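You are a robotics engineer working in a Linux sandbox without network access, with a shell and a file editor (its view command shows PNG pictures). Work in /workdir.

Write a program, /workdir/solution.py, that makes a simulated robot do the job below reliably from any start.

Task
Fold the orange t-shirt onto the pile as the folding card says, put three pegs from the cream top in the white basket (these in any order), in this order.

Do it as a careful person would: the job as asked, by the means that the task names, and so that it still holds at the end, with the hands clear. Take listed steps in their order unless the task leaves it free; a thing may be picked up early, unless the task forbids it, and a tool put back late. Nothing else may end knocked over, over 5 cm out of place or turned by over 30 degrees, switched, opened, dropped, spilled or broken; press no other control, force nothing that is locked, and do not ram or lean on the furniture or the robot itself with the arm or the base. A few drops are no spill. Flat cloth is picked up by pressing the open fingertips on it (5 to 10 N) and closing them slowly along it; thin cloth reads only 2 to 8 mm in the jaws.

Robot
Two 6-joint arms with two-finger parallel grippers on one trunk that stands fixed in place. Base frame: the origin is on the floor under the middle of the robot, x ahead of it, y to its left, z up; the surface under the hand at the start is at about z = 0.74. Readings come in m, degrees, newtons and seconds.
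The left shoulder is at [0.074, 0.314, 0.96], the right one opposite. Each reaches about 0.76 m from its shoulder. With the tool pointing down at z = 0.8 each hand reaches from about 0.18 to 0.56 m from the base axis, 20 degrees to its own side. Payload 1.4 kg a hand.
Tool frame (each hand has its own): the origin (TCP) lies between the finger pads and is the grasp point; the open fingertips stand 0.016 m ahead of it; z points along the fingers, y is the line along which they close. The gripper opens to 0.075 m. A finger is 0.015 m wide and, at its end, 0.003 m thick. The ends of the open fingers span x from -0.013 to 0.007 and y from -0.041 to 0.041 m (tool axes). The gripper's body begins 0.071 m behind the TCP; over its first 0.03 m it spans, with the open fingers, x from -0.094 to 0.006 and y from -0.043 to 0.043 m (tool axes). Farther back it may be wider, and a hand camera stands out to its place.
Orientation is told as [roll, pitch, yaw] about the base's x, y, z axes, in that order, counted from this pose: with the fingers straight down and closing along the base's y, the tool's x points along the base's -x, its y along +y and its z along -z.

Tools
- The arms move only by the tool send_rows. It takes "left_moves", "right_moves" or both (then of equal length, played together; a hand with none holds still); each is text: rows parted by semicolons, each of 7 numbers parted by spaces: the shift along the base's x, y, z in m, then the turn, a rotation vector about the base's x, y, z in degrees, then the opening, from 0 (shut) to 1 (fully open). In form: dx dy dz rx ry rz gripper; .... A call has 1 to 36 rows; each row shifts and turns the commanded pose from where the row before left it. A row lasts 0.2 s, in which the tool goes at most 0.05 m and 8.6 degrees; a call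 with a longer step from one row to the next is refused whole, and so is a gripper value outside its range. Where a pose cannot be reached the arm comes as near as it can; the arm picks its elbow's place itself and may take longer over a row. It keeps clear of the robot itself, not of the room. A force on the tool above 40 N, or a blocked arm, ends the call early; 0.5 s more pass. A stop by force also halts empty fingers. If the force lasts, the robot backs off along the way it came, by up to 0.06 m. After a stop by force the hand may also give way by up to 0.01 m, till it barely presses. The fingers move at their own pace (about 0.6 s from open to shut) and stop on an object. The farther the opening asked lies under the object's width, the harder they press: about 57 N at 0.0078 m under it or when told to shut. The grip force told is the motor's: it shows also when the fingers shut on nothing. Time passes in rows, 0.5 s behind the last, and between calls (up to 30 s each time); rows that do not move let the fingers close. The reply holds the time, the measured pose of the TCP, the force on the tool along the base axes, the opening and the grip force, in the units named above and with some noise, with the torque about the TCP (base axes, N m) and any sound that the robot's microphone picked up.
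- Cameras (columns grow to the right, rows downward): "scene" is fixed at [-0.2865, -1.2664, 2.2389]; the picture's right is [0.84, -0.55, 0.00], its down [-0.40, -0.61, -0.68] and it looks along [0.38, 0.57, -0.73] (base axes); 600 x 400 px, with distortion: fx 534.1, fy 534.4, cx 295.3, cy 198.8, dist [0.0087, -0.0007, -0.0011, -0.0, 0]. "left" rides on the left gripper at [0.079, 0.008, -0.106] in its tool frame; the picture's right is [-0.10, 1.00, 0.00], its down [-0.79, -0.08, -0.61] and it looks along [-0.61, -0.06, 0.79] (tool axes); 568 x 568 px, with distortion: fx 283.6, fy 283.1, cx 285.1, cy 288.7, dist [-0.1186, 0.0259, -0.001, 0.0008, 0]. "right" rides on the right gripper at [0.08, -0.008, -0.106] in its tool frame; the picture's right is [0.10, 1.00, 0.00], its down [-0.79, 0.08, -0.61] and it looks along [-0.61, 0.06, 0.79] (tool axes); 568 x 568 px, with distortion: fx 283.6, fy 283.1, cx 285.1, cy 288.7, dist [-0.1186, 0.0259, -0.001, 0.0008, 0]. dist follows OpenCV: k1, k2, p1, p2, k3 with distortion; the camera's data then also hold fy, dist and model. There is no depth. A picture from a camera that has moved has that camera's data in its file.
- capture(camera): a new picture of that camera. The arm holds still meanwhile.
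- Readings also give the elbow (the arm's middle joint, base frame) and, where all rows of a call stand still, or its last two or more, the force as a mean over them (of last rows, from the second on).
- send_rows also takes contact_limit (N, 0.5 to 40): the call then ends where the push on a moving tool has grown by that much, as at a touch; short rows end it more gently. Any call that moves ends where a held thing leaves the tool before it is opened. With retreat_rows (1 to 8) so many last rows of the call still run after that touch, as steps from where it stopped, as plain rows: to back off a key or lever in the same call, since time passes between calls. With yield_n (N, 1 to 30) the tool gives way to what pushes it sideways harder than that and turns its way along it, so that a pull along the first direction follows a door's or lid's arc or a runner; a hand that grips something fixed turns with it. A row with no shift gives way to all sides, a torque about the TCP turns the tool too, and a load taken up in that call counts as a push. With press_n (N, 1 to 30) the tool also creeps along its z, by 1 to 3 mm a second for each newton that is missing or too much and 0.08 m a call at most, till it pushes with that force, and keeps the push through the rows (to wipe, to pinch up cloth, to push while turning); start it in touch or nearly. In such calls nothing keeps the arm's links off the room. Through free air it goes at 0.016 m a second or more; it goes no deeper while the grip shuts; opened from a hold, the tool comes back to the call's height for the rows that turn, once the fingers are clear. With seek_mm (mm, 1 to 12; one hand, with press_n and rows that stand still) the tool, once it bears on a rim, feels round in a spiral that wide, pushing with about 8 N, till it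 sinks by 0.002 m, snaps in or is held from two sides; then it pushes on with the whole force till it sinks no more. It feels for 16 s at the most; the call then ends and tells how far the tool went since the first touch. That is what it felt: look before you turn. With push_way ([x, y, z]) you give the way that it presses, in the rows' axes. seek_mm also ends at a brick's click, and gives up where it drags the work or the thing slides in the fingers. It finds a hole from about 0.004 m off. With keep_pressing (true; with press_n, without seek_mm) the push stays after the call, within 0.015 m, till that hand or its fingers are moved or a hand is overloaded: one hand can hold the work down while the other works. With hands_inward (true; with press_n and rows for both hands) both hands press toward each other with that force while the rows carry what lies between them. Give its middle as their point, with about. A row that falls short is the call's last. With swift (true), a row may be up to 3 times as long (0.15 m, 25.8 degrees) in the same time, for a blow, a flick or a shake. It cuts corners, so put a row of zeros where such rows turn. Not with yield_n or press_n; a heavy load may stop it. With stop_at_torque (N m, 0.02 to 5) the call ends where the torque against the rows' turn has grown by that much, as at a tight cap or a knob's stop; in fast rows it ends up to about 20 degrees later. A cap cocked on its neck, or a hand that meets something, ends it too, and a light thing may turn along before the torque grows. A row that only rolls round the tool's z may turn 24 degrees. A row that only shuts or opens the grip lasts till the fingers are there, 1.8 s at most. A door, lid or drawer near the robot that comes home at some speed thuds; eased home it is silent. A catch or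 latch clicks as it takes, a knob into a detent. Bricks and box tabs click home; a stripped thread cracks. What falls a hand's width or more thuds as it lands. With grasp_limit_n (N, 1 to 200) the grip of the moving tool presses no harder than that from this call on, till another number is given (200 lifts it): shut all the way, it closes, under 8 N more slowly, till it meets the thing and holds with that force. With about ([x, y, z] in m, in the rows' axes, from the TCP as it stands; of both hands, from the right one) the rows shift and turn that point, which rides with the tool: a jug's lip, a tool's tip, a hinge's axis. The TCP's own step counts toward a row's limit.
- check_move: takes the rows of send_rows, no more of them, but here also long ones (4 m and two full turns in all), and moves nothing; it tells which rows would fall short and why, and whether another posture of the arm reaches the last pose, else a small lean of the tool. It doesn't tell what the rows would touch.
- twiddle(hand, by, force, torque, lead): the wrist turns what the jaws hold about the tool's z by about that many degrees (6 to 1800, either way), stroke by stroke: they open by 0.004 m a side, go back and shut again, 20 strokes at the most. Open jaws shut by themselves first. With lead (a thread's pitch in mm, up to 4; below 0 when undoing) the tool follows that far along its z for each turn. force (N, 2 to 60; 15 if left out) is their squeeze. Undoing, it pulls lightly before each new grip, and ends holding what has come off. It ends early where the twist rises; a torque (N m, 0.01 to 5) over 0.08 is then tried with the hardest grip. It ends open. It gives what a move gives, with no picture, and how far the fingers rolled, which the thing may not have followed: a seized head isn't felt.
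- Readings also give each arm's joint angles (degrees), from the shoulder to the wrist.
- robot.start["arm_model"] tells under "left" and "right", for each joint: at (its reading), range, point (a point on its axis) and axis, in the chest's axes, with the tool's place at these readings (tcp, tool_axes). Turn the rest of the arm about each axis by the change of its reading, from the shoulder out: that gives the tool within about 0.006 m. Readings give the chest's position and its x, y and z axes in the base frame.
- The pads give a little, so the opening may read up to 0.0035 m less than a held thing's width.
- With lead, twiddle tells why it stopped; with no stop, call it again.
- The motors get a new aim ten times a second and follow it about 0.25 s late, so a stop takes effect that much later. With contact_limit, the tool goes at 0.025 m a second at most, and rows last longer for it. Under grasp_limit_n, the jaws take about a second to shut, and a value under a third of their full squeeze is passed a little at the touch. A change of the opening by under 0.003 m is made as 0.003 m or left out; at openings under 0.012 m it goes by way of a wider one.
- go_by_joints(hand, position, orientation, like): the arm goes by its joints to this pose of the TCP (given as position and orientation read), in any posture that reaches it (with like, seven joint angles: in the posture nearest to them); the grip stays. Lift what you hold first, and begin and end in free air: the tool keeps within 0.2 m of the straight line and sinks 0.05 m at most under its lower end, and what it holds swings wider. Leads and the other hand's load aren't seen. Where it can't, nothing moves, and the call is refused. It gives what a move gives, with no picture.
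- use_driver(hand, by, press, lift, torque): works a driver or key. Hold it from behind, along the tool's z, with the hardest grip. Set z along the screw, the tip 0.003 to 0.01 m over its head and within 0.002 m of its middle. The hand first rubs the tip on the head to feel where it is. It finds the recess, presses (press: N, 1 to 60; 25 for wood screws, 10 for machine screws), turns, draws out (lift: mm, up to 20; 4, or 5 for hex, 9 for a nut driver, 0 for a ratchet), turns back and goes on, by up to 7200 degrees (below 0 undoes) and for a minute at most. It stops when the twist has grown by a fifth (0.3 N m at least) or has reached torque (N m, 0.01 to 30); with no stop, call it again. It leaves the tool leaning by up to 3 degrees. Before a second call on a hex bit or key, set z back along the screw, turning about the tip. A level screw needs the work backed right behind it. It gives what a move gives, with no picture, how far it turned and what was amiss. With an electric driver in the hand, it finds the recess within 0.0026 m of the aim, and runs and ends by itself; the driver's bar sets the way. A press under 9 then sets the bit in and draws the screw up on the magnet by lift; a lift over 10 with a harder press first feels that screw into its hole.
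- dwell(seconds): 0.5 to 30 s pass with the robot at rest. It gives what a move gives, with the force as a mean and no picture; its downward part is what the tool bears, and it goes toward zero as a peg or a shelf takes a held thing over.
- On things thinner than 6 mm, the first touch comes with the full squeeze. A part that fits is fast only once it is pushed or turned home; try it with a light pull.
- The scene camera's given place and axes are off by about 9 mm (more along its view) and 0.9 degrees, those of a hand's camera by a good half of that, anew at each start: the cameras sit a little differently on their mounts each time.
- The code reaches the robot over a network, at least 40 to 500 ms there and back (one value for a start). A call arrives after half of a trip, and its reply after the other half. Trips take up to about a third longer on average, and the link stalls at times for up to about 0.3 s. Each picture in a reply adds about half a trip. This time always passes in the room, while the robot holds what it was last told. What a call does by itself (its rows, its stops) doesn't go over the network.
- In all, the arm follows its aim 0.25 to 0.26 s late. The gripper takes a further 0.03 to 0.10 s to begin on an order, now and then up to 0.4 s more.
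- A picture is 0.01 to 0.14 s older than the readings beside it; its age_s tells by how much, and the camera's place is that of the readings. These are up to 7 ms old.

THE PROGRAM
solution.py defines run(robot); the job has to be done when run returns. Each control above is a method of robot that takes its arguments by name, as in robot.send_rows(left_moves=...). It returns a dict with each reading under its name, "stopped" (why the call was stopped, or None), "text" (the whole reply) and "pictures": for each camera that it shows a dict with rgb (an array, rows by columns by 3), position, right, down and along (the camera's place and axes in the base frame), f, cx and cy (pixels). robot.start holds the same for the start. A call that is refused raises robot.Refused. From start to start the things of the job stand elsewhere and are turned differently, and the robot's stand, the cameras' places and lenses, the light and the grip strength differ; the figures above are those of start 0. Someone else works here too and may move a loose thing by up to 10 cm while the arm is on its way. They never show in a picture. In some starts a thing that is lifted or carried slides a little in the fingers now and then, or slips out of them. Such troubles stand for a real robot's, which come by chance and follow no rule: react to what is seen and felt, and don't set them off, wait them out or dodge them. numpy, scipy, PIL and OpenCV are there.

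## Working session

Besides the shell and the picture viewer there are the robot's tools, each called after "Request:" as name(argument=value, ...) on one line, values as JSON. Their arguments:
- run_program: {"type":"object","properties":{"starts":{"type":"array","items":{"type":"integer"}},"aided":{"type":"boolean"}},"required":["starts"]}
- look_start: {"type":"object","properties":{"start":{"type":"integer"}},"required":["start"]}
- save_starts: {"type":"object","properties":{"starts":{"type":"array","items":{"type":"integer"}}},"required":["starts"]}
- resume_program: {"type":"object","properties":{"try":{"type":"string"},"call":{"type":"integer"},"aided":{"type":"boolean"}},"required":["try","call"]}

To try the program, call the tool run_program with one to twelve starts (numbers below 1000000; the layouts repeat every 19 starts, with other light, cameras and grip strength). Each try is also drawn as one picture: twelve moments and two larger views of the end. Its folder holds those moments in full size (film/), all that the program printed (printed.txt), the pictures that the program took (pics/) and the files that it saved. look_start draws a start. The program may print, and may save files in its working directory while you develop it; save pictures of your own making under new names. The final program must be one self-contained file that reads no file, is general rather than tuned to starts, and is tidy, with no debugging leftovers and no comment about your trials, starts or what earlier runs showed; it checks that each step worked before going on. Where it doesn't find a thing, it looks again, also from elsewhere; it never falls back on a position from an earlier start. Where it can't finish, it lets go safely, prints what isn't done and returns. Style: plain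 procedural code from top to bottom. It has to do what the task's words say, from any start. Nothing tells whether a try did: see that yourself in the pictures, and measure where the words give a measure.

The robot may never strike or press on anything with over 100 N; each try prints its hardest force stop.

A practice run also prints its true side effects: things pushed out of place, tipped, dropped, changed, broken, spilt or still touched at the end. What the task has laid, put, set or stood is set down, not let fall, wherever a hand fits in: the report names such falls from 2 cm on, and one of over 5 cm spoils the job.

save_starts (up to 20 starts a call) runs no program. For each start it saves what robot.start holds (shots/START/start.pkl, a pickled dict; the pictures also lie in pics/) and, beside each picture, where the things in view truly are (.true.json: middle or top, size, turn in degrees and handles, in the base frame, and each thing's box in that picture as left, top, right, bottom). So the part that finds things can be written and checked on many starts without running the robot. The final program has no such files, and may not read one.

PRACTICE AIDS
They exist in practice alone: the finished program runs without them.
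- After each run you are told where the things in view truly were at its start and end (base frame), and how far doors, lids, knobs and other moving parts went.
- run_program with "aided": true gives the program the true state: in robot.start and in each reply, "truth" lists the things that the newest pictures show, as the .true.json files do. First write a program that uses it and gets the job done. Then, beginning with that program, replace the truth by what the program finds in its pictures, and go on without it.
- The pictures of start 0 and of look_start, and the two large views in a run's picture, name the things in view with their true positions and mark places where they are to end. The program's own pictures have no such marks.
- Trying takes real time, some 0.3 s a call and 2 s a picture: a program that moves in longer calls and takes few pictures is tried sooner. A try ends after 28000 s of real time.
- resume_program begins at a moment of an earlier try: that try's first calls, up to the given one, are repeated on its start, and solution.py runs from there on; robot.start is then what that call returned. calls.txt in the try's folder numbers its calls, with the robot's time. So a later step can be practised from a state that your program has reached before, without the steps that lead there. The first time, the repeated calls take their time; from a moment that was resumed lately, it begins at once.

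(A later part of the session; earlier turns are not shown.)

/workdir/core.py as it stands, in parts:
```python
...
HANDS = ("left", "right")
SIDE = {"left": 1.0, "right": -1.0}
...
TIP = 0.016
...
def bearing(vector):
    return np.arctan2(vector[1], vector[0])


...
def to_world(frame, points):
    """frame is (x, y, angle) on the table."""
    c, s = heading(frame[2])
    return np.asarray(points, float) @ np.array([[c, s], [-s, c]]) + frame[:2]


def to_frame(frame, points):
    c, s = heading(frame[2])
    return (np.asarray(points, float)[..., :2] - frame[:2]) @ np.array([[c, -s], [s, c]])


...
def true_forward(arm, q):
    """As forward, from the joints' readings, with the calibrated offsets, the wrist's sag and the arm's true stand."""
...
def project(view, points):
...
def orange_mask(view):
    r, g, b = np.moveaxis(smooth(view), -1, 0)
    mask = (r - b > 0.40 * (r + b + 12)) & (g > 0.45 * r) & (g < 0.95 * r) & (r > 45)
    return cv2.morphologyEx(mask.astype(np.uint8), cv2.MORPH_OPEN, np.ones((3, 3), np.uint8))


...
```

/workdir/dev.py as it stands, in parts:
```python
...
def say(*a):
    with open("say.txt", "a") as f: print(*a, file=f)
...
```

```bash
cd /workdir && cat xfer.py; cat ed.py; cat var.json
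```

```text
# ---------------------------------------------------------------- onto the pile

def print_patches(view, packet, z):
    """The coloured patches of the print on a folded shirt, each as u and v in its frame and the number of its colour."""
    points = grid(packet, (-0.1, 0.05), (-0.13, 0.13), 0.0015)
    r, g, b = np.moveaxis(sample(view, smooth(view), points, z), -1, 0)
    kinds = (b > 0.55 * r) * (1 + (g > 0.8 * r) + (g > 1.2 * r))
    patches = []
    for kind in (1, 2, 3):
        mask = cv2.morphologyEx((kinds == kind).astype(np.uint8), cv2.MORPH_OPEN, np.ones((3, 3), np.uint8))
        _, labels, stats, _ = cv2.connectedComponentsWithStats(mask)
        patches += [np.r_[to_frame(packet, points[labels == label]).mean(0), kind]
                    for label, (left, top, width, height, area) in enumerate(stats[1:], 1)
                    if 35 < area < 300 and min(left, top) > 0 and left + width < mask.shape[1] and top + height < mask.shape[0]]
    return np.array(patches).reshape(-1, 3)


def measure_packet(job, packet):
    """The folded shirt's frame, from its middle toward its collar, and the pictures that show it."""
    views = overview(job, packet[:2] - [0.02, 0])
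    fitted = find_near(job, views, packet, PACKET, PACKET_HEIGHTS[1])
    fitted, agreeing = track(views, fitted, PACKET, np.array([True, False, True, True]), PACKET_HEIGHTS)
    say("PACKET", fitted, (fitted - packet) * 1000, agreeing)
    return fitted, views


def cheapest(places, cheap_cost, further_cost):
    """The place for which the two costs add up to least; the further one is reckoned only where it can matter."""
    best = (np.inf, None)
    for cost, place in sorted(((cheap_cost(place), place) for place in places), key=lambda pair: pair[0]):
        if cost >= best[0]:
            break
        best = min(best, (cost + further_cost(place), place), key=lambda pair: pair[0])
    say("cheapest", best[0], best[1], cheap_cost(best[1]))
    return best[1]


def turning_place(job, packet):
    """A free place for the packet, turned round, so far to the left that the pile finds room within both hands' reach."""
    points, things = filled(PACKET), things_on_table(job)
    angle = np.clip(0.2, job["pile"][2] - 0.26, job["pile"][2] + 0.26)
    wanted = max(0.08, job["pile"][1] + 0.42)
    return cheapest([np.array([x, y, np.pi + angle]) for x in np.arange(0.36, 0.51, 0.01) for y in np.arange(-0.16, 0.17, 0.01)],
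                    lambda place: 4 * abs(place[1] - wanted) + 1.5 * place[0],
                    lambda place: max(crowding(job, things, to_world(packet + share * (place - packet), points))
                                      for share in (0.3, 0.55, 0.7, 0.85, 1.0)))


def turn_packet(job, packet):
    """Slides the packet round, a quarter turn at a time, till its collar is toward the robot."""
    stage("packet")
    packet = measure_packet(job, packet)[0]
    mark(job, "half", shirt=packet)
    goal = turning_place(job, packet)
    for step in range(4):
        stage(f"round{step}")
        then = (packet + goal) / 2 if goal[2] - packet[2] > 2.0 else goal
        holds = {}
        for hand in HANDS:
            spot = SIDE[hand] * heading((np.pi - packet[2] - then[2]) / 2)
            spot *= min(0.086, 0.068 / max(abs(spot[1]), 0.1))
            holds[hand] = (spot, steady_yaw(job, hand, spot, packet, then), 0.32)
        slide(job, holds, frames_between(packet, then, CENTRE), CLOTH + 0.005, clearance=0.055)
        packet, views = measure_packet(job, then)
        mark(job, f"round{step}", shirt=packet)
        if abs(packet[2] - goal[2]) < 0.25 and np.linalg.norm(packet[:2] - goal[:2]) < 0.035:
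            return packet
    raise Trouble("the folded t-shirt does not turn round")


def look_at_pile(job, height=0.34):
    out = bearing(job["pile"][:2] - job["right"]["base"])
    return look_at(job, "right", job["pile"][:2], out + np.clip(job["pile"][2] - out, -0.35, 0.35), height)


def measure_pile(job, top, packet=None):
    """Looks at the pile again, and once more if it is not where it was thought to be; returns the picture."""
    for height in (0.34, 0.34, 0.4):
        view = look_at_pile(job, height)
        found, seen = find_shape([view], orange_votes, PILE, range(-45, 46, 5), TABLE + 0.025,
                                 None if packet is None else to_world(packet, PACKET))
        pile, agreeing = track([view], found, PILE, heights=(PILE_HEIGHTS[0], top - 0.01))
        say("PILE", pile, (pile - job["pile"]) * 1000, agreeing, "error", (pile - true_pile(job)) * 1000, seen, "stack", true_stack())
        if seen > 0.4:
            moved, job["pile"] = np.linalg.norm(pile[:2] - job["pile"][:2]), pile
            if moved < 0.04:
                return view
    raise Trouble("the pile is not to be seen")


def next_push(pile, home):
    """The length and the swing of the first of the arcs that take the pile home, and how poorly these arcs serve.

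    Pushed by its left side, the pile only goes straight away from the fingers, so it has to be steered.
    """
    distance, slant = np.linalg.norm(home[:2] - pile[:2]), wrap(bearing(home[:2] - pile[:2]) - pile[2] + np.pi / 2)
    count = int(distance / 0.14) + 1
    shares, most = (np.arange(count, 0, -1) - 0.5) / count, 2.2 * distance / count
    slope = np.vstack([shares * distance / 0.008, np.ones(count) / 0.12, np.eye(count) / 0.25])
    wanted = np.r_[slant * distance / 0.008, (home[2] - pile[2]) / 0.12, np.zeros(count)]
    swings = np.clip(np.linalg.lstsq(slope, wanted, rcond=None)[0], -most, most)
    return distance / count * np.cos(slant - shares @ swings), swings[0], np.linalg.norm(slope @ swings - wanted)


def laying_place(job, packet):
    """A free place beside the packet where both hands reach over the pile, and from where it can be pushed back."""
    home, things, points = job["pile"], things_on_table(job)[1:], filled(PILE)

    def awkward(place):
        twist = place[2] - bearing(to_world(place, [-0.13, -0.15]) - job["right"]["base"])
        near = np.linalg.norm(to_world(place, [-0.14, -LANE]) - job["right"]["base"])
        far = np.linalg.norm(to_world(place, [0.12, LANE]) - job["left"]["base"])
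        return (0.3 * np.linalg.norm(place[:2] - home[:2]) + 0.2 * abs(place[2] - home[2]) + 0.12 * next_push(place, home)[2] ** 2
                + 0.8 * max(twist - 0.4, 0.0) + 10 * max(0.228 - near, 0.0) + 6 * max(far - 0.6, 0.0) + 12 * max(far - 0.7, 0.0)
                + 3 * max(0.25 - to_world(place, PILE)[:, 0].min(), 0.0))

    def crowded(place):
        return (crowding(job, [(packet, PACKET[1] + 0.02)], to_world(place, points))
                + max(crowding(job, things, to_world(home + share * (place - home), points)) for share in (0.2, 0.4, 0.7, 1.0)))

    place = cheapest([np.array([x, y, home[2] + swing]) for x in np.arange(0.35, 0.51, 0.015) for y in np.arange(-0.36, -0.05, 0.01)
                      for swing in np.arange(-0.075, 0.46, 0.075)], awkward, crowded)
    say("laying place", place, place - home, "left reach", round(np.linalg.norm(to_world(place, [0.12, LANE]) - job["left"]["base"]), 3), "plan", np.array(next_push(place, home)), "strain", round(strain(job, side_by_side(place, 0.11, PILE_TOP + 0.02)), 2))
    return place


def draw_pile(job, packet):
    """Slides the pile to where both hands reach over it."""
    goal = laying_place(job, packet)
    for _ in range(3):
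        yaw = bearing(job["pile"][:2] - job["right"]["base"])
        travel(job, {"right": over(job, "right", job["pile"], tool_axes(yaw), 0.12) + (1.0,)})
        swing = (goal[2] - job["pile"][2] - 0.4 * (goal[1] - job["pile"][1])) / 0.6
        slide(job, {"right": (CENTRE, yaw, 0.0)}, frames_between(job["pile"], np.r_[goal[:2], job["pile"][2] + swing], CENTRE),
              PILE_TOP + 0.001, 0.07, 0.05, 8.0)
        job["pile"] = goal
        stage("drawn")
        view = measure_pile(job, PILE_TOP, packet)
        if np.linalg.norm(job["pile"][:2] - goal[:2]) < 0.03:
            break
    views = [view] + overview(job, job["pile"][:2])
    say("BOTH", (track(views, job["pile"], PILE, heights=PILE_HEIGHTS)[0] - true_pile(job)) * 1000)
    job["pile"] = track(views, job["pile"], PILE, heights=PILE_HEIGHTS)[0]
    mark(job, "drawn", pile=job["pile"])


def take_packet(job, packet):
    """Pinches the packet by the corners of its open end, which is toward the robot; returns what pinch_end does."""
    stage("end")
    for least in (0.0049, 0.0041):
        packet, views = measure_packet(job, packet)
        mark(job, "end", shirt=packet)
        held = pinch_end(job, views, shifted(packet, 0.1) - [0, 0, np.pi], dict(OPEN_END, **VAR["open end"]), least)
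        if held is not None:
            return held
    raise Trouble("the fingers do not get hold of the folded t-shirt")


def turn_over(job, packet):
    """Lifts the packet by its open end and lays it on the pile, fold first, so that its print comes up."""
    first, aside, v = take_packet(job, packet)
    near, far = shifted(job["pile"], -0.1145 - VAR["behind"], aside), shifted(job["pile"], VAR["landing"], aside)
    high, top, taut = PILE_TOP + 0.205, PILE_TOP + 0.16, v + 0.003
    carry_end(job, [(shifted(first, 0.3 * z), CLOTH + z, min(v + 0.03 * z, taut)) for z in np.linspace(0.016, high - CLOTH, 11)])
    say("hanging", [job["reply"][hand + "_width"] for hand in HANDS], [job["reply"][hand + "_gripper_force"] for hand in HANDS])
    snap(job, "hanging", "right", "left")
    carry_end(job, [(step, high, taut) for step in frames_between(shifted(first, 0.3 * (high - CLOTH)), near, CENTRE)[1:]]
              + [(near, z, taut) for z in np.linspace(high, top, 4)])
    say("over", *miss(job, HANDS))
    carry_end(job, arch(near, far, top, PILE_TOP + VAR["rest"], taut, 1.8))
    say("landed", *miss(job, HANDS), true_on_pile())
    let_go(job, {hand: VAR["stroke"] * heading(far[2] + SIDE[hand] * VAR["flip fan"]) for hand in HANDS}, 0.33)


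def pat(job, hand, frame, spots, floor):
    """Presses the cloth down with the open fingertips at these spots of the frame."""
    legs = []
    for spot in spots:
        tip, axes = within_reach(job, hand, at(to_world(frame, spot), floor), tool_axes(frame[2]))
        above = within_reach(job, hand, tip + 0.055 * UP, axes) + (0.7,)
        legs += [(FAST, {hand: above}), (0.02, {hand: (tip, axes, 0.7)}), (FAST, {}), (FAST, {hand: above})]
    move(job, *legs)


def push_pile(job, length, swing):
    """Pushes the pile along this arc with the open fingertips low against its left side."""
    hand, pile = "right", job["pile"]
    frames = [np.r_[pile[:2] + share * length * heading(pile[2] - np.pi / 2 + share * swing / 2), pile[2] + share * swing]
              for share in np.linspace(0, 1, int(length / 0.02) + 3)]
    spot = np.array([np.clip(-0.022 * swing / length, -0.05, 0.05), PILE[1, 1] + 0.004])
    stations = ([(pile, 0.03, 0.09), (pile, 0.03, 0.0)] + [(frame, 0.0, 0.0) for frame in frames]
                + [(frames[-1], 0.025, 0.003), (frames[-1], 0.03, 0.09)])
    ways = [[(at(to_world(frame, spot + [0, off]), TABLE + low + z), tool_axes(frame[2] + yaw, lean)) for frame, off, z in stations]
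            for yaw, lean, low in ((np.pi / 2, -0.3, 0.014), (-np.pi / 2, 0.66, 0.019))]
    poses = min(ways, key=lambda poses: max(strain(job, {hand: pose}) for pose in (poses[1], poses[-3])))
    say("push", np.array([length, swing]), [[round(float(strain(job, {hand: pose})), 2) for pose in (poses[1], poses[-3])] for poses in ways])
    poses = [within_reach(job, hand, *pose) + (1.0,) for pose in poses]
    travel(job, {hand: poses[0]})
    move(job, (0.025, {hand: poses[1]}))
    trim(job, [hand])
    for part in np.array_split(np.arange(1, len(poses) - 2), 2):
        carry(job, {hand: [poses[i] for i in part]})
        say("pushed", *miss(job, [hand]))
        trim(job, [hand], 0.7 * UP)
    move(job, (0.02, {hand: poses[-2]}), (FAST, {hand: poses[-1]}))
    job["pile"] = frames[-1]


def push_home(job, home):
    """Pushes the pile back to where it stood, a stretch at a time; tells whether it is there."""
    stage("home")
    known = job["pile"]
    measure_pile(job, PILE_TOP + 0.022)
    skew = np.array([0, 0, np.clip(job["pile"][2] - known[2], -0.15, 0.15)])
    for _ in range(7):
        job["pile"] = job["pile"] - skew
        length, swing, _ = next_push(job["pile"], home)
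        if length < 0.012:
            break
        push_pile(job, length, swing)
        measure_pile(job, PILE_TOP + 0.022)
    say("HOME", (job["pile"] - home) * 1000, "true", (true_pile(job) - job["true home"]) * 1000, true_on_pile())
    mark(job, "home", pile=job["pile"])
    return np.linalg.norm(job["pile"][:2] - home[:2]) < 0.045 and abs(job["pile"][2] - home[2]) < 0.45


def check_laid(job):
    """Makes sure that the shirt lies on the pile with its print up, and says so if it does not lie square."""
    view = look_at_pile(job)
    points = grid(job["pile"], (-0.18, 0.18), (-0.16, 0.16), 0.004)
    uv = to_frame(job["pile"], points[sample(view, orange_mask(view), points, PILE_TOP) > 0])
    outside = (np.abs(uv) > PILE[1] + 0.02).any(1).sum()
    patches = print_patches(view, job["pile"], PILE_TOP + 0.018)
    mark(job, "patted", pile=job["pile"])
    say("SQUARE", len(patches), outside, "true", true_on_pile(), "pile", (true_pile(job) - job["pile"]) * 1000)
    if len(patches) < 3:
        raise Trouble("the t-shirt does not lie on the pile with its print up")
    if outside > 20:
        print("Not done well: a part of the t-shirt sticks out from the pile.")


def free_hands(job):
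    for hand in HANDS:
        put_down(job, hand, TABLE)


def lay_on_pile(job, packet):
    """Draws the pile near, turns the packet over onto it, pats it flat and pushes the pile back."""
    stage("pile")
    measure_pile(job, PILE_TOP, packet)
    home = job["pile"]
    job["true home"] = true_pile(job)  # dev
    try:
        draw_pile(job, packet)
        turn_over(job, packet)
        park(job, ["left"])
        stage("done")  # dev
        look_at_pile(job)  # dev
        mark(job, "done", pile=job["pile"])
        say("DONE", true_on_pile())
        pat(job, "right", job["pile"], [[0, -0.05], [0, 0], [0, 0.05], [-0.075, 0.045], [-0.075, -0.045], [0.07, -0.045], [0.07, 0.045]],
            PILE_TOP + 0.002)
        stage("patted")
        check_laid(job)
    except Trouble:
        free_hands(job)
        park(job, ["left"])
        raise
    finally:
        if not push_home(job, home):
            print("Not done: the pile is not back in its place.")
import re
def sub(f,a,b,n=1):
    s=open(f).read(); assert s.count(a)>=1,(f,a[:60])
    if n==1: assert s.count(a)==1,(f,a[:60],s.count(a))
    open(f,'w').write(s.replace(a,b))
def func(f,name,new):
    s=open(f).read(); m=re.search(r'^def '+name+r'\(.*?(?=^def |^# ----|^[A-Z_]+ = |\Z)',s,re.S|re.M); assert m,name
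    tail=m.group(0)[len(m.group(0).rstrip('\n')):]
    open(f,'w').write(s[:m.start()]+(new.strip('\n')+tail if new else '')+s[m.end():])
{"from":"026_start46","film":true,"steps":[[0.047,0.042],[0.037,0.032],[0.027,0.022],[0.017]],"advance":0,"ramp":0.16,"roll":0.15,"opening":0.052,"force":7}
```

```bash
cd /workdir && cat pegs.py; cat lat.py hg.py fin.py; cat mock.py | head -80
```

```text
# ---------------------------------------------------------------- the pegs

def hand_points(tip, axes, opening):
    """Points on the fingers, the gripper's body and its camera."""
    fingers = [[x, side * (opening / 2 + 0.004 + 0.2 * back), -back] for back in np.arange(0, 0.085, 0.012)
               for x in (-0.013 - 0.3 * back, 0.007) for side in (-1, 1)]
    body = [[x, y, -0.087] for x in np.linspace(-0.094, 0.006, 6) for y in (-0.048, 0, 0.048)]
    camera = [[x, y, -0.1] for x in (0.04, 0.06, 0.08, 0.104) for y in (-0.026, 0, 0.026)]
    return tip + np.array(fingers + body + camera) @ axes.T


def boxes_around(job, peg=None):
    """All that stands on the table but this peg, as (frame, half length and half width, top)."""
    basket, (length, width) = job["basket"], BASKET[1] - 0.005
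    walls = [(np.r_[to_world(basket, middle), basket[2]], np.array(half), BASKET_RIM) for side in (-1, 1)
             for middle, half in (([side * length, 0], [0.006, width]), ([0, side * width], [length, 0.006]))]
    return (walls + [(job["pile"], PILE[1] + 0.01, PILE_TOP + 0.045)] + [thing + (TABLE + 0.03,) for thing in job["others"]]
            + [(other, PEG, TABLE + 0.016) for other in job["pegs"] if other is not peg])


def room_for(boxes, points):
    return min(np.c_[np.abs(to_frame(frame, points)) - half, points[:, 2] - top].max(1).min() for frame, half, top in boxes)


def tried_at(job, peg):
    """The tool's axes in the grasps that have failed at this place."""
    return [axes for tip, axes in job["tried"] if np.linalg.norm(tip[:2] - peg[:2]) < 0.04]


def peg_grasp(job, hand, peg):
    """The pose that takes the peg by its sides, keeping off its neighbours and off whatever stands beyond it."""
    boxes, best = boxes_around(job, peg), (np.inf, None)
    far = np.linalg.norm(job["basket"][:2] - job["left"]["base"])
    later_lean = np.clip(4 * (far - 0.52), 0, 0.7) if hand == "left" else 0.0
    outermost = [peg[0] > 0.42, SIDE[hand] * (peg[1] - to_world(job["first"], MIDDLE)[1]) > 0.5]
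    ways = [(0.6 * abs(lean - later_lean) + 3 * abs(roll) + 1.2 * abs(skew) + 25 * abs(along), yaw + skew, lean, roll, along)
            for yaw in (peg[2], peg[2] + np.pi) for skew in (0, -0.25, 0.25, -0.5, 0.5) for lean in np.arange(-0.6, 0.71, 0.1)
            for roll in np.arange(-0.3, 0.31, 0.1) for along in (0, -0.015, 0.015)]
    for cost, yaw, lean, roll, along in sorted(ways):
        tip, axes = at(to_world(peg, [along, 0]), TABLE + 0.001), tool_axes(yaw, lean, roll)
        if cost < best[0] and reaches(job, hand, tip, axes, 0.09) and reaches(job, hand, tip + 0.04 * UP, axes):
            points = hand_points(tip, axes, PEG_OPENING)
            wrist = np.array([tip - 0.182 * axes[:, 2], true_forward(job[hand], inverse(job[hand], tip, axes)[0])[2][3]])
            beyond = [np.maximum((part - tip)[:, :2] * [1, SIDE[hand]] - slack, 0).max(0) for part, slack in ((points, 0.05), (wrist, 0.02))]
            cost += (80 * max(0.0, 0.01 - room_for(boxes, points)) + (15 * beyond[0] + 30 * beyond[1]) @ outermost
                     + sum(max(0.0, 1.5 - 3 * np.linalg.norm(turn_vector(axes @ tried.T))) for tried in tried_at(job, peg)))
            best = min(best, (cost, (tip, axes)), key=lambda pair: pair[0])
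    say("peg grasp", hand, peg, best[0])
    if best[1] is None:
        raise Trouble("a peg is out of reach")
    return best[1]


def over(job, hand, tip, axes, height):
    return within_reach(job, hand, at(tip, TABLE + height), axes, 0.8)


def still_there(job, hand, peg):
    """Looks at the peg from where the hand is, notes its place and tells whether it lies about as was thought."""
    view = look(job, hand)
    keep(view, tag="peg")
    seen = [frame for frame, half in blue_things(view) if 0.018 < half[0] < 0.052 and half[1] < 0.022
            and not in_basket(job, frame) and np.linalg.norm(frame[:2] - peg[:2]) < 0.16]
    if not seen:
        say("peg not seen")
        return False
    found = min(seen, key=lambda frame: np.linalg.norm(frame[:2] - peg[:2]))
    change = np.r_[found[:2] - peg[:2], wrap(found[2] - peg[2], np.pi)]
    say("peg seen", found, change * 1000)
    peg += change
    return np.linalg.norm(change[:2]) < 0.02 and abs(change[2]) < 0.25


def approach_peg(job, hand, peg):
    """Brings the open fingers low over the peg, looking at it on the way; returns the pose that takes it."""
    grip = (PEG_OPENING / FULL_OPEN,)
    for _ in range(4):
        tip, axes = peg_grasp(job, hand, peg)
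        if not travel(job, {hand: over(job, hand, tip, axes, 0.11) + grip}):
            job["tried"].append((tip, axes))
        elif still_there(job, hand, peg):
            (tip, axes), before = peg_grasp(job, hand, peg), peg.copy()
            job["tried"].append((tip, axes))
            if (travel(job, {hand: over(job, hand, tip, axes, 0.08) + grip})
                    and move(job, (0.03, {hand: over(job, hand, tip, axes, 0.04) + grip})) and still_there(job, hand, peg)):
                return tip + at(peg - before, lowest_corner(axes, PEG_OPENING)), axes
            lift_off(job, [hand], 0.07)
    raise Trouble("the hand does not get to a peg")


def pick_peg(job, hand, peg):
    """Takes the peg and lifts it; returns its outline in the tool's axes."""
    feel_down(job, hand, *approach_peg(job, hand, peg), PEG_OPENING / FULL_OPEN)
    tip, axes = job[hand]["goal"]
    if abs(axes[2, 1]) > 0.08:
        play(job, {hand: [(tip - abs(axes[2, 1]) * (PEG_OPENING - opening) * 0.7 * UP, axes, opening / FULL_OPEN)
                          for opening in (0.034, 0.026)]})
    shut(job, [hand], 30)
    tip, axes = true_pose(job, hand)
    say("peg held", job["reply"][hand + "_width"], job["reply"][hand + "_gripper_force"], *miss(job, [hand]))
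    if not 0.006 < job["reply"][hand + "_width"] < 0.024:
        raise Trouble("the fingers missed a peg")
    move(job, (0.025, {hand: over(job, hand, tip, axes, 0.04) + (0.0,)}), (FAST, {hand: over(job, hand, tip, axes, 0.11) + (0.0,)}))
    job["pegs"], job["tried"] = [other for other in job["pegs"] if other is not peg], job["tried"][:-1]
    frame, level = np.r_[tip[:2], bearing(axes[:, 1]) - np.pi / 2], tip[2] - lowest_corner(axes, 2 * PEG[1])
    outline = np.array([at(to_world(frame, [u, v]), level) for u in np.linspace(-PEG[0], PEG[0], 7) for v in (-PEG[1], PEG[1])])
    return (outline - tip) @ axes


def in_basket(job, peg):
    return clearance([(job["basket"], BASKET[1])], peg[None, :2]) < 0


def leaning_to(job, hand, tip, axes):
    """The axes leaned away from the arm's base just enough to reach this place; None if that is not enough."""
    across = np.cross(at(unit(tip[:2] - job[hand]["base"]), 0), UP)
    leaned = (turn(lean * across) @ axes for lean in np.arange(0, 0.91, 0.05))
    return next((axes for axes in leaned if reaches(job, hand, tip, axes, 0.07)), None)


def resting_pose(job, hand, outline, spots, floor):
    """The pose that lets the held peg down most gently at one of the spots, with the hand clear of all else."""
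    boxes, best = boxes_around(job), (np.inf, None)
    normal = np.linalg.svd(outline - outline.mean(0))[2][2]
    level = turn(np.arccos(abs(normal[2])) * unit(np.cross(normal * -np.sign(normal[2]), [0, 0, -1])))
    for rank, spot in enumerate(spots):
        for swing in (0, 0.4, -0.4, 0.8, -0.8, 1.2, -1.2, 1.55, -1.55):
            cost, yaw = 0.0015 * rank + 0.05 * abs(swing), bearing(spot - job[hand]["base"]) + swing
            axes = leaning_to(job, hand, at(spot, floor), tool_axes(yaw) @ level) if cost < best[0] else None
            if axes is None:
                continue
            peg, fingers = at(spot, 0) + outline @ axes.T, hand_points(at(spot, 0), axes, 0.03)
            points = np.vstack([fingers, peg * [1, 1, 0]])
            z = max([floor + 0.001 - peg[:, 2].mean(), TABLE - fingers[:, 2].min()]
                    + [top + 0.003 - np.min(points[np.all(np.abs(to_frame(frame, points)) < half + 0.013, axis=1), 2], initial=1)
                       for frame, half, top in boxes])
            drop = z + peg[:, 2].mean() - floor
            if drop < 0.035:
                best = min(best, (cost + 30 * drop + 8 * np.ptp(peg[:, 2]), (at(spot, z), axes), drop, np.ptp(peg[:, 2])), key=lambda pair: pair[0])
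    say("resting", hand, best[0], best[1] and (best[1][0], "drop", round(best[2] * 1000), "tilt", round(best[3] * 1000), "lean", round(np.degrees(np.arccos(-best[1][1][2, 2]))), "yaw", round(np.degrees(bearing(best[1][1][:, 1])) - 90)))
    return best[1]


def check_held(job, hand):
    if not holding(job, [hand], 0.005):
        raise Trouble("a peg has slipped out of the fingers")


def set_down(job, hand, outline, tip, axes):
    """Lowers the held peg toward this pose till it rests, lets go and rises; returns the peg's frame."""
    check_held(job, hand)
    feel_down(job, hand, tip, axes, 0.0)
    check_held(job, hand)
    play(job, {hand: [job[hand]["goal"] + (grip,) for grip in (0.25, 0.4, 0.4)]})
    say("set down", (true_pose(job, hand)[0] - tip) * 1000)
    move(job, (0.025, {hand: over(job, hand, tip, axes, 0.06) + (0.4,)}), (FAST, {hand: over(job, hand, tip, axes, 0.12) + (0.4,)}))
    job["pegs"].append(np.r_[tip[:2], bearing(axes @ (outline[-1] - outline[1]))])
    return job["pegs"][-1]


def basket_spots(job, hand):
    spots = grid(job["basket"], (-0.06, 0.061), (-0.072, 0.073), 0.012).reshape(-1, 2)
    return sorted(spots, key=lambda spot: np.linalg.norm(spot - job["basket"][:2]) + 0.3 * np.linalg.norm(spot - job[hand]["base"]))


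def put_in_basket(job, hand, outline):
    """Takes the held peg over the basket, makes sure that the basket is still there and lays the peg in it."""
    for _ in range(3):
        pose = resting_pose(job, hand, outline, basket_spots(job, hand), BASKET_FLOOR)
        if pose is None:
            raise Trouble("the basket is out of reach")
        travel(job, {hand: over(job, hand, *pose, 0.12) + (0.0,)})
        check_held(job, hand)
        view = look(job, hand)
        keep(view, tag="basket")
        basket, seen = find_basket(job, [view])
        say("basket seen", basket, seen, (basket - job["basket"]) * 1000)
        if seen < 0.3 or np.linalg.norm(basket[:2] - job["basket"][:2]) < 0.025:
            break
        job["basket"] = basket
    set_down(job, hand, outline, *pose)


def park(job, hands):
    y = to_world(job["first"], MIDDLE)[1] if "first" in job else 0.0
    travel(job, {hand: within_reach(job, hand, np.array([0.28, y / 2 + SIDE[hand] * 0.32, 0.98]), tool_axes(0.0)) + (1.0,) for hand in hands})


def hand_over(job, outline):
    """Lays the peg that the right hand holds on a free place that the left hand reaches."""
    things = things_on_table(job)
    spots = [np.array([x, y]) for x in np.arange(max(job["edge"] + 0.09, 0.3), 0.48, 0.03) for y in np.arange(-0.12, 0.13, 0.03)]
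    spots.sort(key=lambda spot: max(np.linalg.norm(spot - job[hand]["base"]) for hand in HANDS)
               + 5 * max(0.0, 0.11 - clearance(things, spot[None])))
    pose = resting_pose(job, "right", outline, spots[:6], TABLE)
    if pose is None:
        raise Trouble("there is no free place to hand a peg over")
    travel(job, {"right": over(job, "right", *pose, 0.11) + (0.0,)})
    peg = set_down(job, "right", outline, *pose)
    park(job, ["right"])
    return peg


def bring_peg(job, peg):
    """Brings one peg into the basket, from the right hand to the left by way of the table where need be."""
    if np.linalg.norm(peg[:2] - job["left"]["base"]) > max(0.55, np.linalg.norm(peg[:2] - job["right"]["base"])):
        park(job, ["left"])
        peg = hand_over(job, pick_peg(job, "right", peg))
    put_in_basket(job, "left", pick_peg(job, "left", peg))


def gather_pegs(job):
    """Brings pegs to the basket till three are in it and the pictures show no loose one."""
    laid = 0
    for round_ in range(7):
        stage("pegs")
        views = look_around(job, round_ // 2)
        basket, seen = find_basket(job, views)
        if seen > 0.3:
            job["basket"] = basket
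        views.append(look_at(job, "left", job["basket"][:2], 0.0, 0.26))
        job["basket"], seen = find_basket(job, views)
        job["pegs"], job["others"] = find_pegs(views)
        loose = [peg for peg in job["pegs"] if not in_basket(job, peg)]
        say("ROUND", round_, job["basket"], seen, job["pegs"], len(loose))
        if seen < 0.3:
            continue
        if not loose and max(laid, len(job["pegs"])) >= 3:
            return
        park(job, HANDS)
        for peg in sorted(loose, key=lambda peg: (len(tried_at(job, peg)), -peg[1])):
            try:
                bring_peg(job, peg)
                laid += 1
            except Trouble as trouble:
                print("Trying again:", trouble)
                say("TROUBLE", trouble, traceback.format_exc()[-900:])
                free_hands(job)
                break
    raise Trouble("not all three pegs are in the basket")
import pickle,sys,numpy as np
import solution as s
from solution import *
s.say=lambda *a:None
np.set_printoptions(precision=0,suppress=True,linewidth=220)
collar=np.minimum(STRIP[:,0],np.roll(STRIP[:,0],-1))>0.4
for run in sys.argv[1:]:
    S=pickle.load(open(run+'/shots.pkl','rb')); L=pickle.load(open(run+'/log.pkl','rb'))
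    n,job,e=pickle.load(open(run+'/mark_turned.pkl','rb')); strip=e['shirt']; n2=pickle.load(open(run+'/mark_half.pkl','rb'))[0]
    V=[v for t,v in S if t=='turned'][-2:]; U=[v for t,v in S if t=='up']
    P=lambda f:np.r_[to_frame(strip,to_world(f,NECK)),f[2]-strip[2]]*1000
    N=lambda k:1000*to_frame(strip,to_world(job['first'],to_frame(job['true0'],np.array([t for _,_,c in L[:k+1] for t in c.get('truth',[]) if t['name']=='orange t-shirt'][-1]['neck']))))
    k=[i for i in range(n,n2) if L[i][0]=='capture'][-3]
    c0=track(V,strip,STRIP,collar,STRIP_HEIGHTS)[0]; s0=centred(V,strip,(.29,.42))[0]; h0=centred(V,strip,(0,.1))[0]
    c1=track(U,shifted(strip,-.116),STRIP,collar,STRIP_HEIGHTS)[0]; s1=centred(U,c1,(.31,.42))[0]
    job['reply']=L[k-2][2]; up=[1000*to_frame(strip,true_pose(job,h)[0]) for h in HANDS]
    job['reply']=L[k+1][2] if 'left_width' in L[k+1][2] else L[k+2][2]; dn=[1000*to_frame(strip,true_pose(job,h)[0]) for h in HANDS]
    print(run[5:8],run[-2:],'true',N(n),N(k),N(n2),'collar',P(c0),P(c1),'shoulders',P(s0),P(s1),'hem v %.0f'%(1000*to_frame(strip,to_world(h0,[.03,0]))[1]),'hands',np.mean(up,0),np.mean(dn,0))
# hg.py runs: the hanging packet seen from each hand, drawn on the upright plane v=+-.09
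import pickle,sys,numpy as np,cv2
from core import *
T=[]
for run in sys.argv[1:]:
    S=pickle.load(open(run+'/shots.pkl','rb')); V={v['name']:v for t,v in S if t=='hanging'}
    if len(V)<2: continue
    job=pickle.load(open(f'{run}/mark_end.pkl','rb'))[1]; tips={}
    for h in HANDS:
        tcp,ax=true_forward(job[h],V[h]['q'])[:2]; tips[h]=tcp+TIP*ax[:,2]
    mid=(tips['left']+tips['right'])/2; f=np.r_[mid[:2],bearing(tips['left']-tips['right'])-np.pi/2]
    for h in HANDS:
        u,z=np.meshgrid(np.arange(-.12,.12,.0011),np.arange(.03,-.27,-.0011))
        P=np.dstack([to_world(f,np.stack([u,0*u+SIDE[h]*.09],-1)),mid[2]+z]); px=project(V[h],P).astype(np.float32)
        im=cv2.remap(V[h]['rgb'],px[...,0],px[...,1],cv2.INTER_LINEAR)
        cv2.line(im,(0,int(.195/.0011)),(30,int(.195/.0011)),(0,255,255)); cv2.line(im,(109,0),(109,300),(0,255,255))
        m=cv2.remap(orange_mask(V[h]),px[...,0],px[...,1],cv2.INTER_NEAREST)
        n,lab=cv2.connectedComponents(m); k=lab[int(.11/.0011),60:190]; k=np.bincount(k[k>0]).argmax(); low=z[lab==k].min()
        cv2.putText(im,run.split('start')[-1]+' '+h+' %.0f'%(low*1000),(3,265),0,0.5,(0,255,255),1); T.append(im)
while len(T)%8: T.append(T[0]*0)
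cv2.imwrite('v/a.png',np.vstack([np.hstack(T[i:i+8]) for i in range(0,len(T),8)])[:,:,::-1])
# fin.py runs... : true end state of the shirt in the top pile shirt's frame (mm)
import pickle,sys,numpy as np
from core import *
np.set_printoptions(precision=0,suppress=True,linewidth=200)
for run in sys.argv[1:]:
    L=pickle.load(open(run+'/log.pkl','rb')); A=[t for _,_,c in L for t in c.get('truth',[]) if 'centre' in t]
    P=[t for t in A if t['name']=='folded orange t-shirt' and t['centre'][2]>.76]; S=[t for t in A if t['name']=='orange t-shirt'][-1]
    if not P: print(run,'no pile'); continue
    f=np.r_[P[-1]['centre'][:2],np.radians(P[-1]['yaw']+90)]; F=lambda p:np.round(1000*to_frame(f,np.array(p))).astype(int).tolist()
    if len(sys.argv)==2: print(S)
    C=np.array(F(S['corners'])); C=C[np.argsort(np.arctan2(C[:,1],C[:,0]))]
    print(run[-9:],'centre',F(S['centre']),'neck',F(S['neck']),'corners(nr,fr,fl,nl)',C.tolist(),'top',round(1000*(S['top_z']-.782)),'low',round(1000*(min(c[2] for c in S['corners']+S['own_corners'])-.782)),'pile moved',np.round(1000*(np.array(P[-1]['centre'][:2])-P[0]['centre'][:2])),P[-1]['yaw']-P[0]['yaw'])
# kinematic mock: python3 mock.py startnumber...  (runs solution.py in /tmp/mock_startN)
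import sys,os,pickle,copy,importlib.util,shutil
import core as C
from core import *
from lay import things,tframe
class Refused(Exception): pass
class Mock:
    Refused=Refused
    def __init__(s,n):
        s.start=pickle.load(open(f'/workdir/shots/{n%19}/start.pkl','rb')); os.chdir('/workdir'); s.things=things(n%19)
        s.arm={h:make_arm(s.start,h) for h in HANDS}; s.pose={h:read_pose(s.start,h) for h in HANDS}; s.grip={h:1. for h in HANDS}; s.t=0
        s.cam={h:(s.pose[h][1].T@(np.array(p['position'])-s.pose[h][0]), s.pose[h][1].T@np.array([p['right'],p['down'],p['along']]).T) for h in HANDS for p in [s.start['pictures'][h]]}
        s.shirt=[tframe(t) for t in s.things if 'own_corners' in t][0]
        P=[t for t in s.things if 'folded' in t['name'] and t['centre'][2]>.76]
        if not P:
            x,y,a={1:(.443,-.593,-16),2:(.45,-.68,0),5:(.45,-.62,0)}[n%19]; P=[dict(name='folded orange t-shirt',centre=[x,y,.771],size=[.189,.229,.021],yaw=a-90)]; s.things+=P
        s.pile=np.r_[P[0]['centre'][:2],np.radians(P[0]['yaw']+90)]
        if not any(t['name']=='white basket' for t in s.things):
            x,y,a={1:(.684,.414,77),2:(.717,.04,-107),5:(.76,.244,2),9:(.714,.191,-161),10:(.737,.261,-5),12:(.774,.462,83)}[n%19]; s.things+=[dict(name='white basket',centre=[x,y,.765],size=[.195,.215,.05],yaw=a)]
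        fr=lambda t:np.r_[t['centre'][:2],np.radians(t['yaw'])]; s.width=.006
        s.basket=[fr(t) for t in s.things if t['name']=='white basket'][0]; s.pegs=[fr(t) for t in s.things if t['name']=='peg']; s.trays=[(fr(t),np.array(t['size'][:2])/2) for t in s.things if 'tray' in t['name']]
        while len(s.pegs)<3: s.pegs.append(np.array([.27,-.64,1.])); print('made up a peg')
        s.q={h:read_joints(s.start,h) for h in HANDS}; s.start['truth']=s.things
    def ik(s,h,pose):
        a=s.arm[h]; q,room=inverse(a,pose[0]+TIP*pose[1][:,2],pose[1]); q[3]-=WRIST_SAG*np.sin(np.sum((q-SQUARE_ARM)[1:4])); return q,room
    def reply(s,text=''):
        r={'t':round(s.t,1),'stopped':None,'text':text,'pictures':{}}
        for h in HANDS:
            q=np.zeros(7); q[JOINTS]=np.degrees(s.q[h]); p,a=forward(s.arm[h],s.q[h])[:2]
            r.update({h+'_position':list(np.round(p,4)),h+'_orientation':list(Rotation.from_matrix(a@DOWN).as_euler('xyz',degrees=True)),h+'_force':[0,0,max(0,(CLOTH-(p+TIP*a[:,2])[2])/(0.0062*np.linalg.norm(p[:2]-s.arm[h]['base'])))],h+'_width':max(s.width,s.grip[h]*.075),h+'_gripper_force':50,h+'_joint angles':list(q)})
        return r
    def send_rows(s,**kw):
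        text=''
        for h in HANDS:
            if h+'_moves' not in kw: continue
            rows=np.array([[float(x) for x in r.split()] for r in kw[h+'_moves'].split(';')]); assert len(rows)<=36
            for i,r in enumerate(rows):
                assert np.linalg.norm(r[:3])<=.05 and np.linalg.norm(r[3:6])<=8.6 and 0<=r[6]<=1,r
                s.pose[h]=(s.pose[h][0]+r[:3],turn(np.radians(r[3:6]))@s.pose[h][1]); s.grip[h]=r[6]
                q,room=s.ik(h,s.pose[h]); s.q[h]=q
                if room<-0.005: text+=f'\n{h} out of reach row {i} room {room:.3f} q {np.degrees(q).round()}'
        s.t+=.2*len(rows)+.5
        if text: print('  REACH',round(s.t,1),text.split('\n')[1])
        return s.reply(text)
    def capture(s,camera):
        p=dict(s.start['pictures'][camera])
        if camera in HANDS:
            t,a=forward(s.arm[camera],s.q[camera])[:2]; A=a@s.cam[camera][1]; p.update(position=t+a@s.cam[camera][0],right=A[:,0],down=A[:,1],along=A[:,2])
            t,a=true_forward(s.arm[camera],s.q[camera])[:2]; v=dict(p,place=t+a@s.cam[camera][0],axes=a@s.cam[camera][1])
            im=np.full((568,568,3),(170,165,150),np.uint8)
            P=to_world(s.shirt,np.vstack([np.linspace(a,b,20) for a,b in zip(OUTLINE,np.roll(OUTLINE,-1,0))])); px=project(v,np.c_[P,np.full(len(P),CLOTH)])
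            if (px[:,0]>-999).sum()>2: cv2.fillPoly(im,[np.round(px[px[:,0]>-999]*8).astype(np.int32)],(200,120,20),shift=3)
            p['rgb']=im
        return {'pictures':{camera:p},'text':'','stopped':None}
for n in map(int,sys.argv[1:]):
    m=Mock(n); d=f'/tmp/mock_start{n}'; shutil.rmtree(d,ignore_errors=True); os.makedirs(d); os.chdir(d)
    spec=importlib.util.spec_from_file_location('sol','/workdir/solution.py'); M=importlib.util.module_from_spec(spec); spec.loader.exec_module(M)
    if hasattr(M,'mock_patch'): M.mock_patch(m)
    worst={}
    def note(k,v):
        k=(M.STAGE[0],k); worst[k]=min(worst.get(k,9),v)
    def bones(arm,tip,axes):
        tcp,tool,P,D=true_forward(arm,inverse(arm,tip,axes)[0]); chain=[P[2],P[3],tcp-0.166*tool[:,2],tcp-0.08*tool[:,2]]
        return np.vstack([np.linspace(a,b,6) for a,b in zip(chain,chain[1:])]+[tcp+tool@[0.06,0,-0.106],tcp+tool@[-0.06,0,-0.09]])
    BODY=np.vstack([HAND_CORNERS,[[0.1,0,-0.09],[0.079,0.025,-0.09],[0.079,-0.025,-0.09]]])
    def spy(job,paths,_play=M.play,**k):
        for i in range(len(next(iter(paths.values())))):
            P={h:paths[h][i][:2] if h in paths else job[h]['goal'] for h in HANDS}
            a,b=(bones(job[h],*P[h]) for h in HANDS); note('arms',np.linalg.norm(a[:,None]-b,axis=-1).min()-0.135)
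            for h in paths:
                pts=P[h][0]+(BODY-[0,0,TIP])@P[h][1].T; note('table',pts[:,2].min()-TABLE-.01); note('room',inverse(job[h],*P[h])[1]-0.02); note('body',body_gap(job,h,*P[h])+.013)
                for t in m.things:
                    if t['name'] in('white basket','folding card','folded orange t-shirt'):
                        g=np.c_[np.abs(to_frame(np.r_[t['centre'][:2],np.radians(t['yaw'])],pts))-np.array(t['size'][:2])/2,pts[:,2]-t['centre'][2]-t['size'][2]/2]
                        note(t['name'][:8],g.max(1).min())
        return _play(job,paths,**k)
    M.play=spy
    if os.environ.get('PEGS'): M.BASE['cloth']=False
    import time; t0=time.time(); M.run(m); print('start',n,'t',round(m.t,1),'cpu',round(time.time()-t0),{f'{a}.{b}':round(v*1000) for (a,b),v in worst.items() if v<0.004},'SHORT',m.short)
    os.system("grep -hE '^('\"${G:-zzz}\"'|Trouble|TROUBLE|.*Error)' say.txt | cut -c1-170")
```

```bash
cd /workdir && ls -d runs/02[3-6]_* | tr '\n' ' '; echo; python3 fin.py runs/024_* runs/025_* runs/026_* 2>&1 | cut -c1-190; for r in runs/024_* runs/025_* runs/026_*; do echo $r $(grep -hE '^(DONE|SQUARE)' $r/say.txt | cut -c1-70 | tr '\n' ' '); done
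```

```text
runs/023_start21 runs/023_start28 runs/023_start32 runs/023_start50 runs/023_start62 runs/023_start64 runs/024_start19 runs/024_start22 runs/024_start26 runs/024_start29 runs/024_start31 runs/024_start35 runs/025_start39 runs/025_start52 runs/025_start55 runs/025_start59 runs/025_start66 runs/025_start81 runs/026_start25 runs/026_start30 runs/026_start46 runs/026_start53 runs/026_start70 runs/026_start71 
4_start19 centre [16, 242] neck [-95, 260] corners(nr,fr,fl,nl) [[99, 144], [113, 319], [-84, 316], [-99, 186]] top 8 low -40 pile moved [-14. 309.] 9.0
4_start22 centre [-10, 36] neck [91, -13] corners(nr,fr,fl,nl) [[-50, -84], [77, -97], [110, 108], [-114, 118]] top 30 low -34 pile moved [-12.   3.] -3.0
4_start26 centre [-14, 10] neck [98, -6] corners(nr,fr,fl,nl) [[-115, -68], [79, -96], [99, 75], [-83, 91]] top 46 low 1 pile moved [-13.   7.] -1.0
4_start29 centre [-22, 6] neck [90, -8] corners(nr,fr,fl,nl) [[-101, -93], [80, -103], [77, 90], [-99, 87]] top 41 low 1 pile moved [20.  8.] -1.0
4_start31 centre [15, 264] neck [-95, 258] corners(nr,fr,fl,nl) [[119, 184], [103, 358], [-93, 314], [-86, 180]] top -7 low -41 pile moved [-98. 369.] 11.0
4_start35 centre [-26, 18] neck [12, 95] corners(nr,fr,fl,nl) [[-129, -34], [80, -100], [91, 62], [-57, 125]] top 54 low 0 pile moved [-44.  39.] -5.0
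5_start39 centre [10, 0] neck [108, -3] corners(nr,fr,fl,nl) [[-98, -77], [106, -99], [112, 92], [-72, 98]] top 30 low 3 pile moved [-81.  42.] -2.0
5_start52 centre [78, 502] neck [277, 490] corners(nr,fr,fl,nl) [[293, 436], [260, 599], [-118, 586], [-142, 432]] top 1 low -40 pile moved [0. 0.] 0.0
5_start55 centre [-1, -11] neck [93, -16] corners(nr,fr,fl,nl) [[-96, -106], [114, -94], [107, 89], [-93, 83]] top 29 low -2 pile moved [-21.  31.] -1.0
5_start59 centre [-17, -25] neck [-4, -101] corners(nr,fr,fl,nl) [[-75, -102], [111, -79], [84, 75], [-102, 56]] top 48 low 8 pile moved [-32.  27.] -5.0
5_start66 centre [-5, -1] neck [87, -3] corners(nr,fr,fl,nl) [[-96, -81], [73, -113], [105, 61], [-82, 94]] top 34 low -4 pile moved [-88.  34.] -8.0
5_start81 centre [39, 262] neck [-61, 266] corners(nr,fr,fl,nl) [[132, 172], [132, 350], [-56, 352], [-37, 175]] top 0 low -37 pile moved [-56. 330.] 5.0
6_start25 centre [-3, -6] neck [84, -13] corners(nr,fr,fl,nl) [[-102, -85], [106, -93], [125, 67], [-91, 91]] top 28 low 4 pile moved [-2. 15.] 6.0
6_start30 centre [-6, -4] neck [79, -8] corners(nr,fr,fl,nl) [[-96, -97], [117, -86], [120, 85], [-98, 90]] top 30 low -7 pile moved [-3.  4.] 3.0
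6_start46 centre [-6, 0] neck [88, -13] corners(nr,fr,fl,nl) [[-100, -87], [96, -89], [107, 94], [-98, 97]] top 38 low 4 pile moved [3. 6.] -4.0
6_start53 centre [-14, -23] neck [14, -89] corners(nr,fr,fl,nl) [[-76, -113], [122, -78], [104, 101], [-104, 63]] top 46 low -3 pile moved [11.  3.] -4.0
6_start70 centre [1, -4] neck [90, -27] corners(nr,fr,fl,nl) [[-99, -69], [107, -90], [122, 57], [-70, 87]] top 34 low 3 pile moved [-2. 13.] -2.0
6_start71 centre [21, -8] neck [115, -5] corners(nr,fr,fl,nl) [[-77, -95], [126, -96], [137, 51], [-58, 88]] top 34 low -22 pile moved [  7. -26.] -9.0
runs/024_start19
runs/024_start22 DONE ([-8.0, 41.0], -226, -124, 'top', 37) SQUARE 6 true ([-8.0, 41.0], -244, -134, 'top', 30) pile [ -4.9774 2
runs/024_start26 DONE ([-16.0, 14.0], -144, -209, 'top', 47) SQUARE 6 true ([-16.0, 15.0], -154, -197, 'top', 41) pile [ 4.7767
runs/024_start29 DONE ([-18.0, 11.0], -43, -55, 'top', 45) SQUARE 6 true ([-18.0, 11.0], -50, -60, 'top', 40) pile [ 0.1202 4.14
runs/024_start31
runs/024_start35 DONE ([-23.0, 22.0], -308, -401, 'top', 58) SQUARE 0 true ([-25.0, 24.0], -252, -246, 'top', 52) pile [ 16.7527 -
runs/025_start39 DONE ([11.0, 2.0], -48, -140, 'top', 37) SQUARE 6 true ([11.0, 2.0], -53, -136, 'top', 30) pile [0.8644 3.6398
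runs/025_start52
runs/025_start55 DONE ([-1.0, -8.0], 61, 23, 'top', 34) SQUARE 6 true ([-1.0, -8.0], 57, -8, 'top', 28) pile [ 3.085 1.979
runs/025_start59 DONE ([-20.0, -12.0], 88, 86, 'top', 71) SQUARE 0 true ([-20.0, -11.0], 54, 142, 'top', 48) pile [16.0187 -1.58
runs/025_start66 DONE ([-4.0, 2.0], -178, -83, 'top', 55) SQUARE 6 true ([-5.0, 3.0], -135, -73, 'top', 34) pile [-0.5273 -0.148
runs/025_start81
runs/026_start25 DONE ([-3.0, -6.0], -58, -50, 'top', 37) SQUARE 6 1 true ([-3.0, -6.0], -60, -61, 'top', 29) pile [ -2.8894 -0
runs/026_start30 DONE ([-6.0, -3.0], 19, 3, 'top', 39) SQUARE 6 1 true ([-6.0, -3.0], 17, 10, 'top', 30) pile [ 1.8451 3.7
runs/026_start46 DONE ([-6.0, -1.0], -5, 6, 'top', 41) SQUARE 6 0 true ([-6.0, -0.0], -19, -14, 'top', 38) pile [ -3.6925 0
runs/026_start53 DONE ([-14.0, -17.0], 162, 161, 'top', 65) SQUARE 0 0 true ([-14.0, -17.0], 167, 180, 'top', 46) pile [ -0.1156
runs/026_start70 DONE ([3.0, -1.0], -94, -157, 'top', 40) SQUARE 6 6 true ([2.0, -1.0], -104, -170, 'top', 34) pile [ 2.2689
runs/026_start71 DONE ([19.0, 0.0], -130, -125, 'top', 39) SQUARE 6 45 true ([19.0, -1.0], -128, -110, 'top', 32) pile [ 1.6825
```

```bash
cd /workdir && ls runs | cut -c1-3 | uniq -c | awk '{printf "%s:%s ",$2,$1}'; echo; for b in $(ls runs | cut -c1-3 | uniq -c | awk '$1>6{print $2}' | tail -3); do for r in runs/${b}_*; do echo $r $(stat -c '%w' $r | cut -c12-19) $(stat -c '%y' $r/say.txt | cut -c12-19) $(grep -oE 'wall=[0-9]+' $r/say.txt | tail -1); done; done; for r in runs/026_*; do echo $r $(stat -c '%w' $r | cut -c12-19) $(stat -c '%y' $r/say.txt | cut -c12-19) $(grep -oE 't=[0-9.]+ wall=[0-9]+' $r/say.txt | tail -1); done
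```

```text
002:1 003:1 004:4 005:8 006:6 007:6 008:6 009:6 010:1 011:6 012:1 013:6 014:1 015:1 016:1 017:6 018:6 019:6 020:6 021:6 022:6 023:6 024:6 025:6 026:6 027:1 028:1 
runs/005_start11 08:22:10 08:22:55 wall=36
runs/005_start14 08:22:51 08:23:29 wall=31
runs/005_start2 08:22:08 08:22:55 wall=37
runs/005_start38 08:22:09 08:22:51 wall=32
runs/005_start4 08:22:10 08:22:51 wall=32
runs/005_start7 08:22:09 08:22:55 wall=37
runs/005_start8 08:22:09 08:22:56 wall=39
runs/005_start9 08:22:52 08:23:28 wall=30
runs/026_start25 19:44:16 20:28:48 t=399.3 wall=2670
runs/026_start30 19:44:16 20:26:51 t=401.0 wall=2552
runs/026_start46 19:44:16 20:33:07 t=481.4 wall=2929
runs/026_start53 19:44:14 20:25:57 t=303.8 wall=2501
runs/026_start70 19:44:16 20:29:40 t=525.6 wall=2722
runs/026_start71 19:44:15 20:35:36 t=454.0 wall=3079
```

```bash
cd /workdir && cat > hg2.py <<'EOF'
import pickle,sys,numpy as np,cv2,re
from core import *
for run in sys.argv[1:]:
    S=pickle.load(open(run+'/shots.pkl','rb')); V={v['name']:v for t,v in S if t=='hanging'}
    if len(V)<2: continue
    job=pickle.load(open(f'{run}/mark_end.pkl','rb'))[1]; tips={}
    for h in HANDS:
        tcp,ax=true_forward(job[h],V[h]['q'])[:2]; tips[h]=tcp+TIP*ax[:,2]
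    mid=(tips['left']+tips['right'])/2; f=np.r_[mid[:2],bearing(tips['left']-tips['right'])-np.pi/2]; out=[]
    for h in HANDS:
        u,z=np.meshgrid(np.arange(-.12,.12,.002),np.arange(-.05,-.27,-.002))
        P=np.dstack([to_world(f,np.stack([u,0*u+SIDE[h]*.09],-1)),mid[2]+z]); px=project(V[h],P).astype(np.float32)
        m=cv2.remap(orange_mask(V[h]),px[...,0],px[...,1],cv2.INTER_NEAREST)
        n,lab=cv2.connectedComponents(m); k=lab[30,30:100]; k=np.bincount(k[k>0]).argmax(); low=z[lab==k].min(); ul=u[(lab==k)&(z<low+.02)].mean()
        cam=np.r_[to_frame(f,V[h]['place']),V[h]['place'][2]-mid[2]]
        out+=[round(low*1000),round(ul*1000),(cam*1000).round().tolist()]
    t=open(run+'/say.txt').read(); d=re.findall(r'^DONE (.*)',t,re.M); w=re.findall(r'^hanging (.*)',t,re.M)
    print(run[5:8],run[-2:],out,'dz',round(1000*(tips['left'][2]-tips['right'][2])),w[0][:18],d[0] if d else '')
EOF
python3 hg2.py runs/024_* runs/025_* runs/026_*
```

```text
Traceback (most recent call last):
  File "/workdir/hg2.py", line 8, in <module>
    tcp,ax=true_forward(job[h],V[h]['q'])[:2]; tips[h]=tcp+TIP*ax[:,2]
                               ~^^^
KeyError: 'left'
```

```bash
cd /workdir && sed -i "s/if len(V)<2: continue/if 'left' not in V or 'right' not in V: continue/" hg2.py && python3 hg2.py runs/024_* runs/025_* runs/026_*
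```

```text
025 39 [-158, 39, [-3.0, 188.0, 65.0], -154, 14, [7.0, -200.0, 71.0]] dz -2 [0.0042, 0.0062] [ ([11.0, 2.0], -48, -140, 'top', 37)
025 55 [-152, 22, [-3.0, 194.0, 69.0], -182, 7, [13.0, -196.0, 70.0]] dz 3 [0.0068, 0.0066] [ ([-1.0, -8.0], 61, 23, 'top', 34)Traceback (most recent call last):
  File "/workdir/hg2.py", line 14, in <module>
    n,lab=cv2.connectedComponents(m); k=lab[30,30:100]; k=np.bincount(k[k>0]).argmax(); low=z[lab==k].min(); ul=u[(lab==k)&(z<low+.02)].mean()
                                                          ~~~~~~~~~~~~~~~~~~~~~~~~~~^^
ValueError: attempt to get argmax of an empty sequence
```

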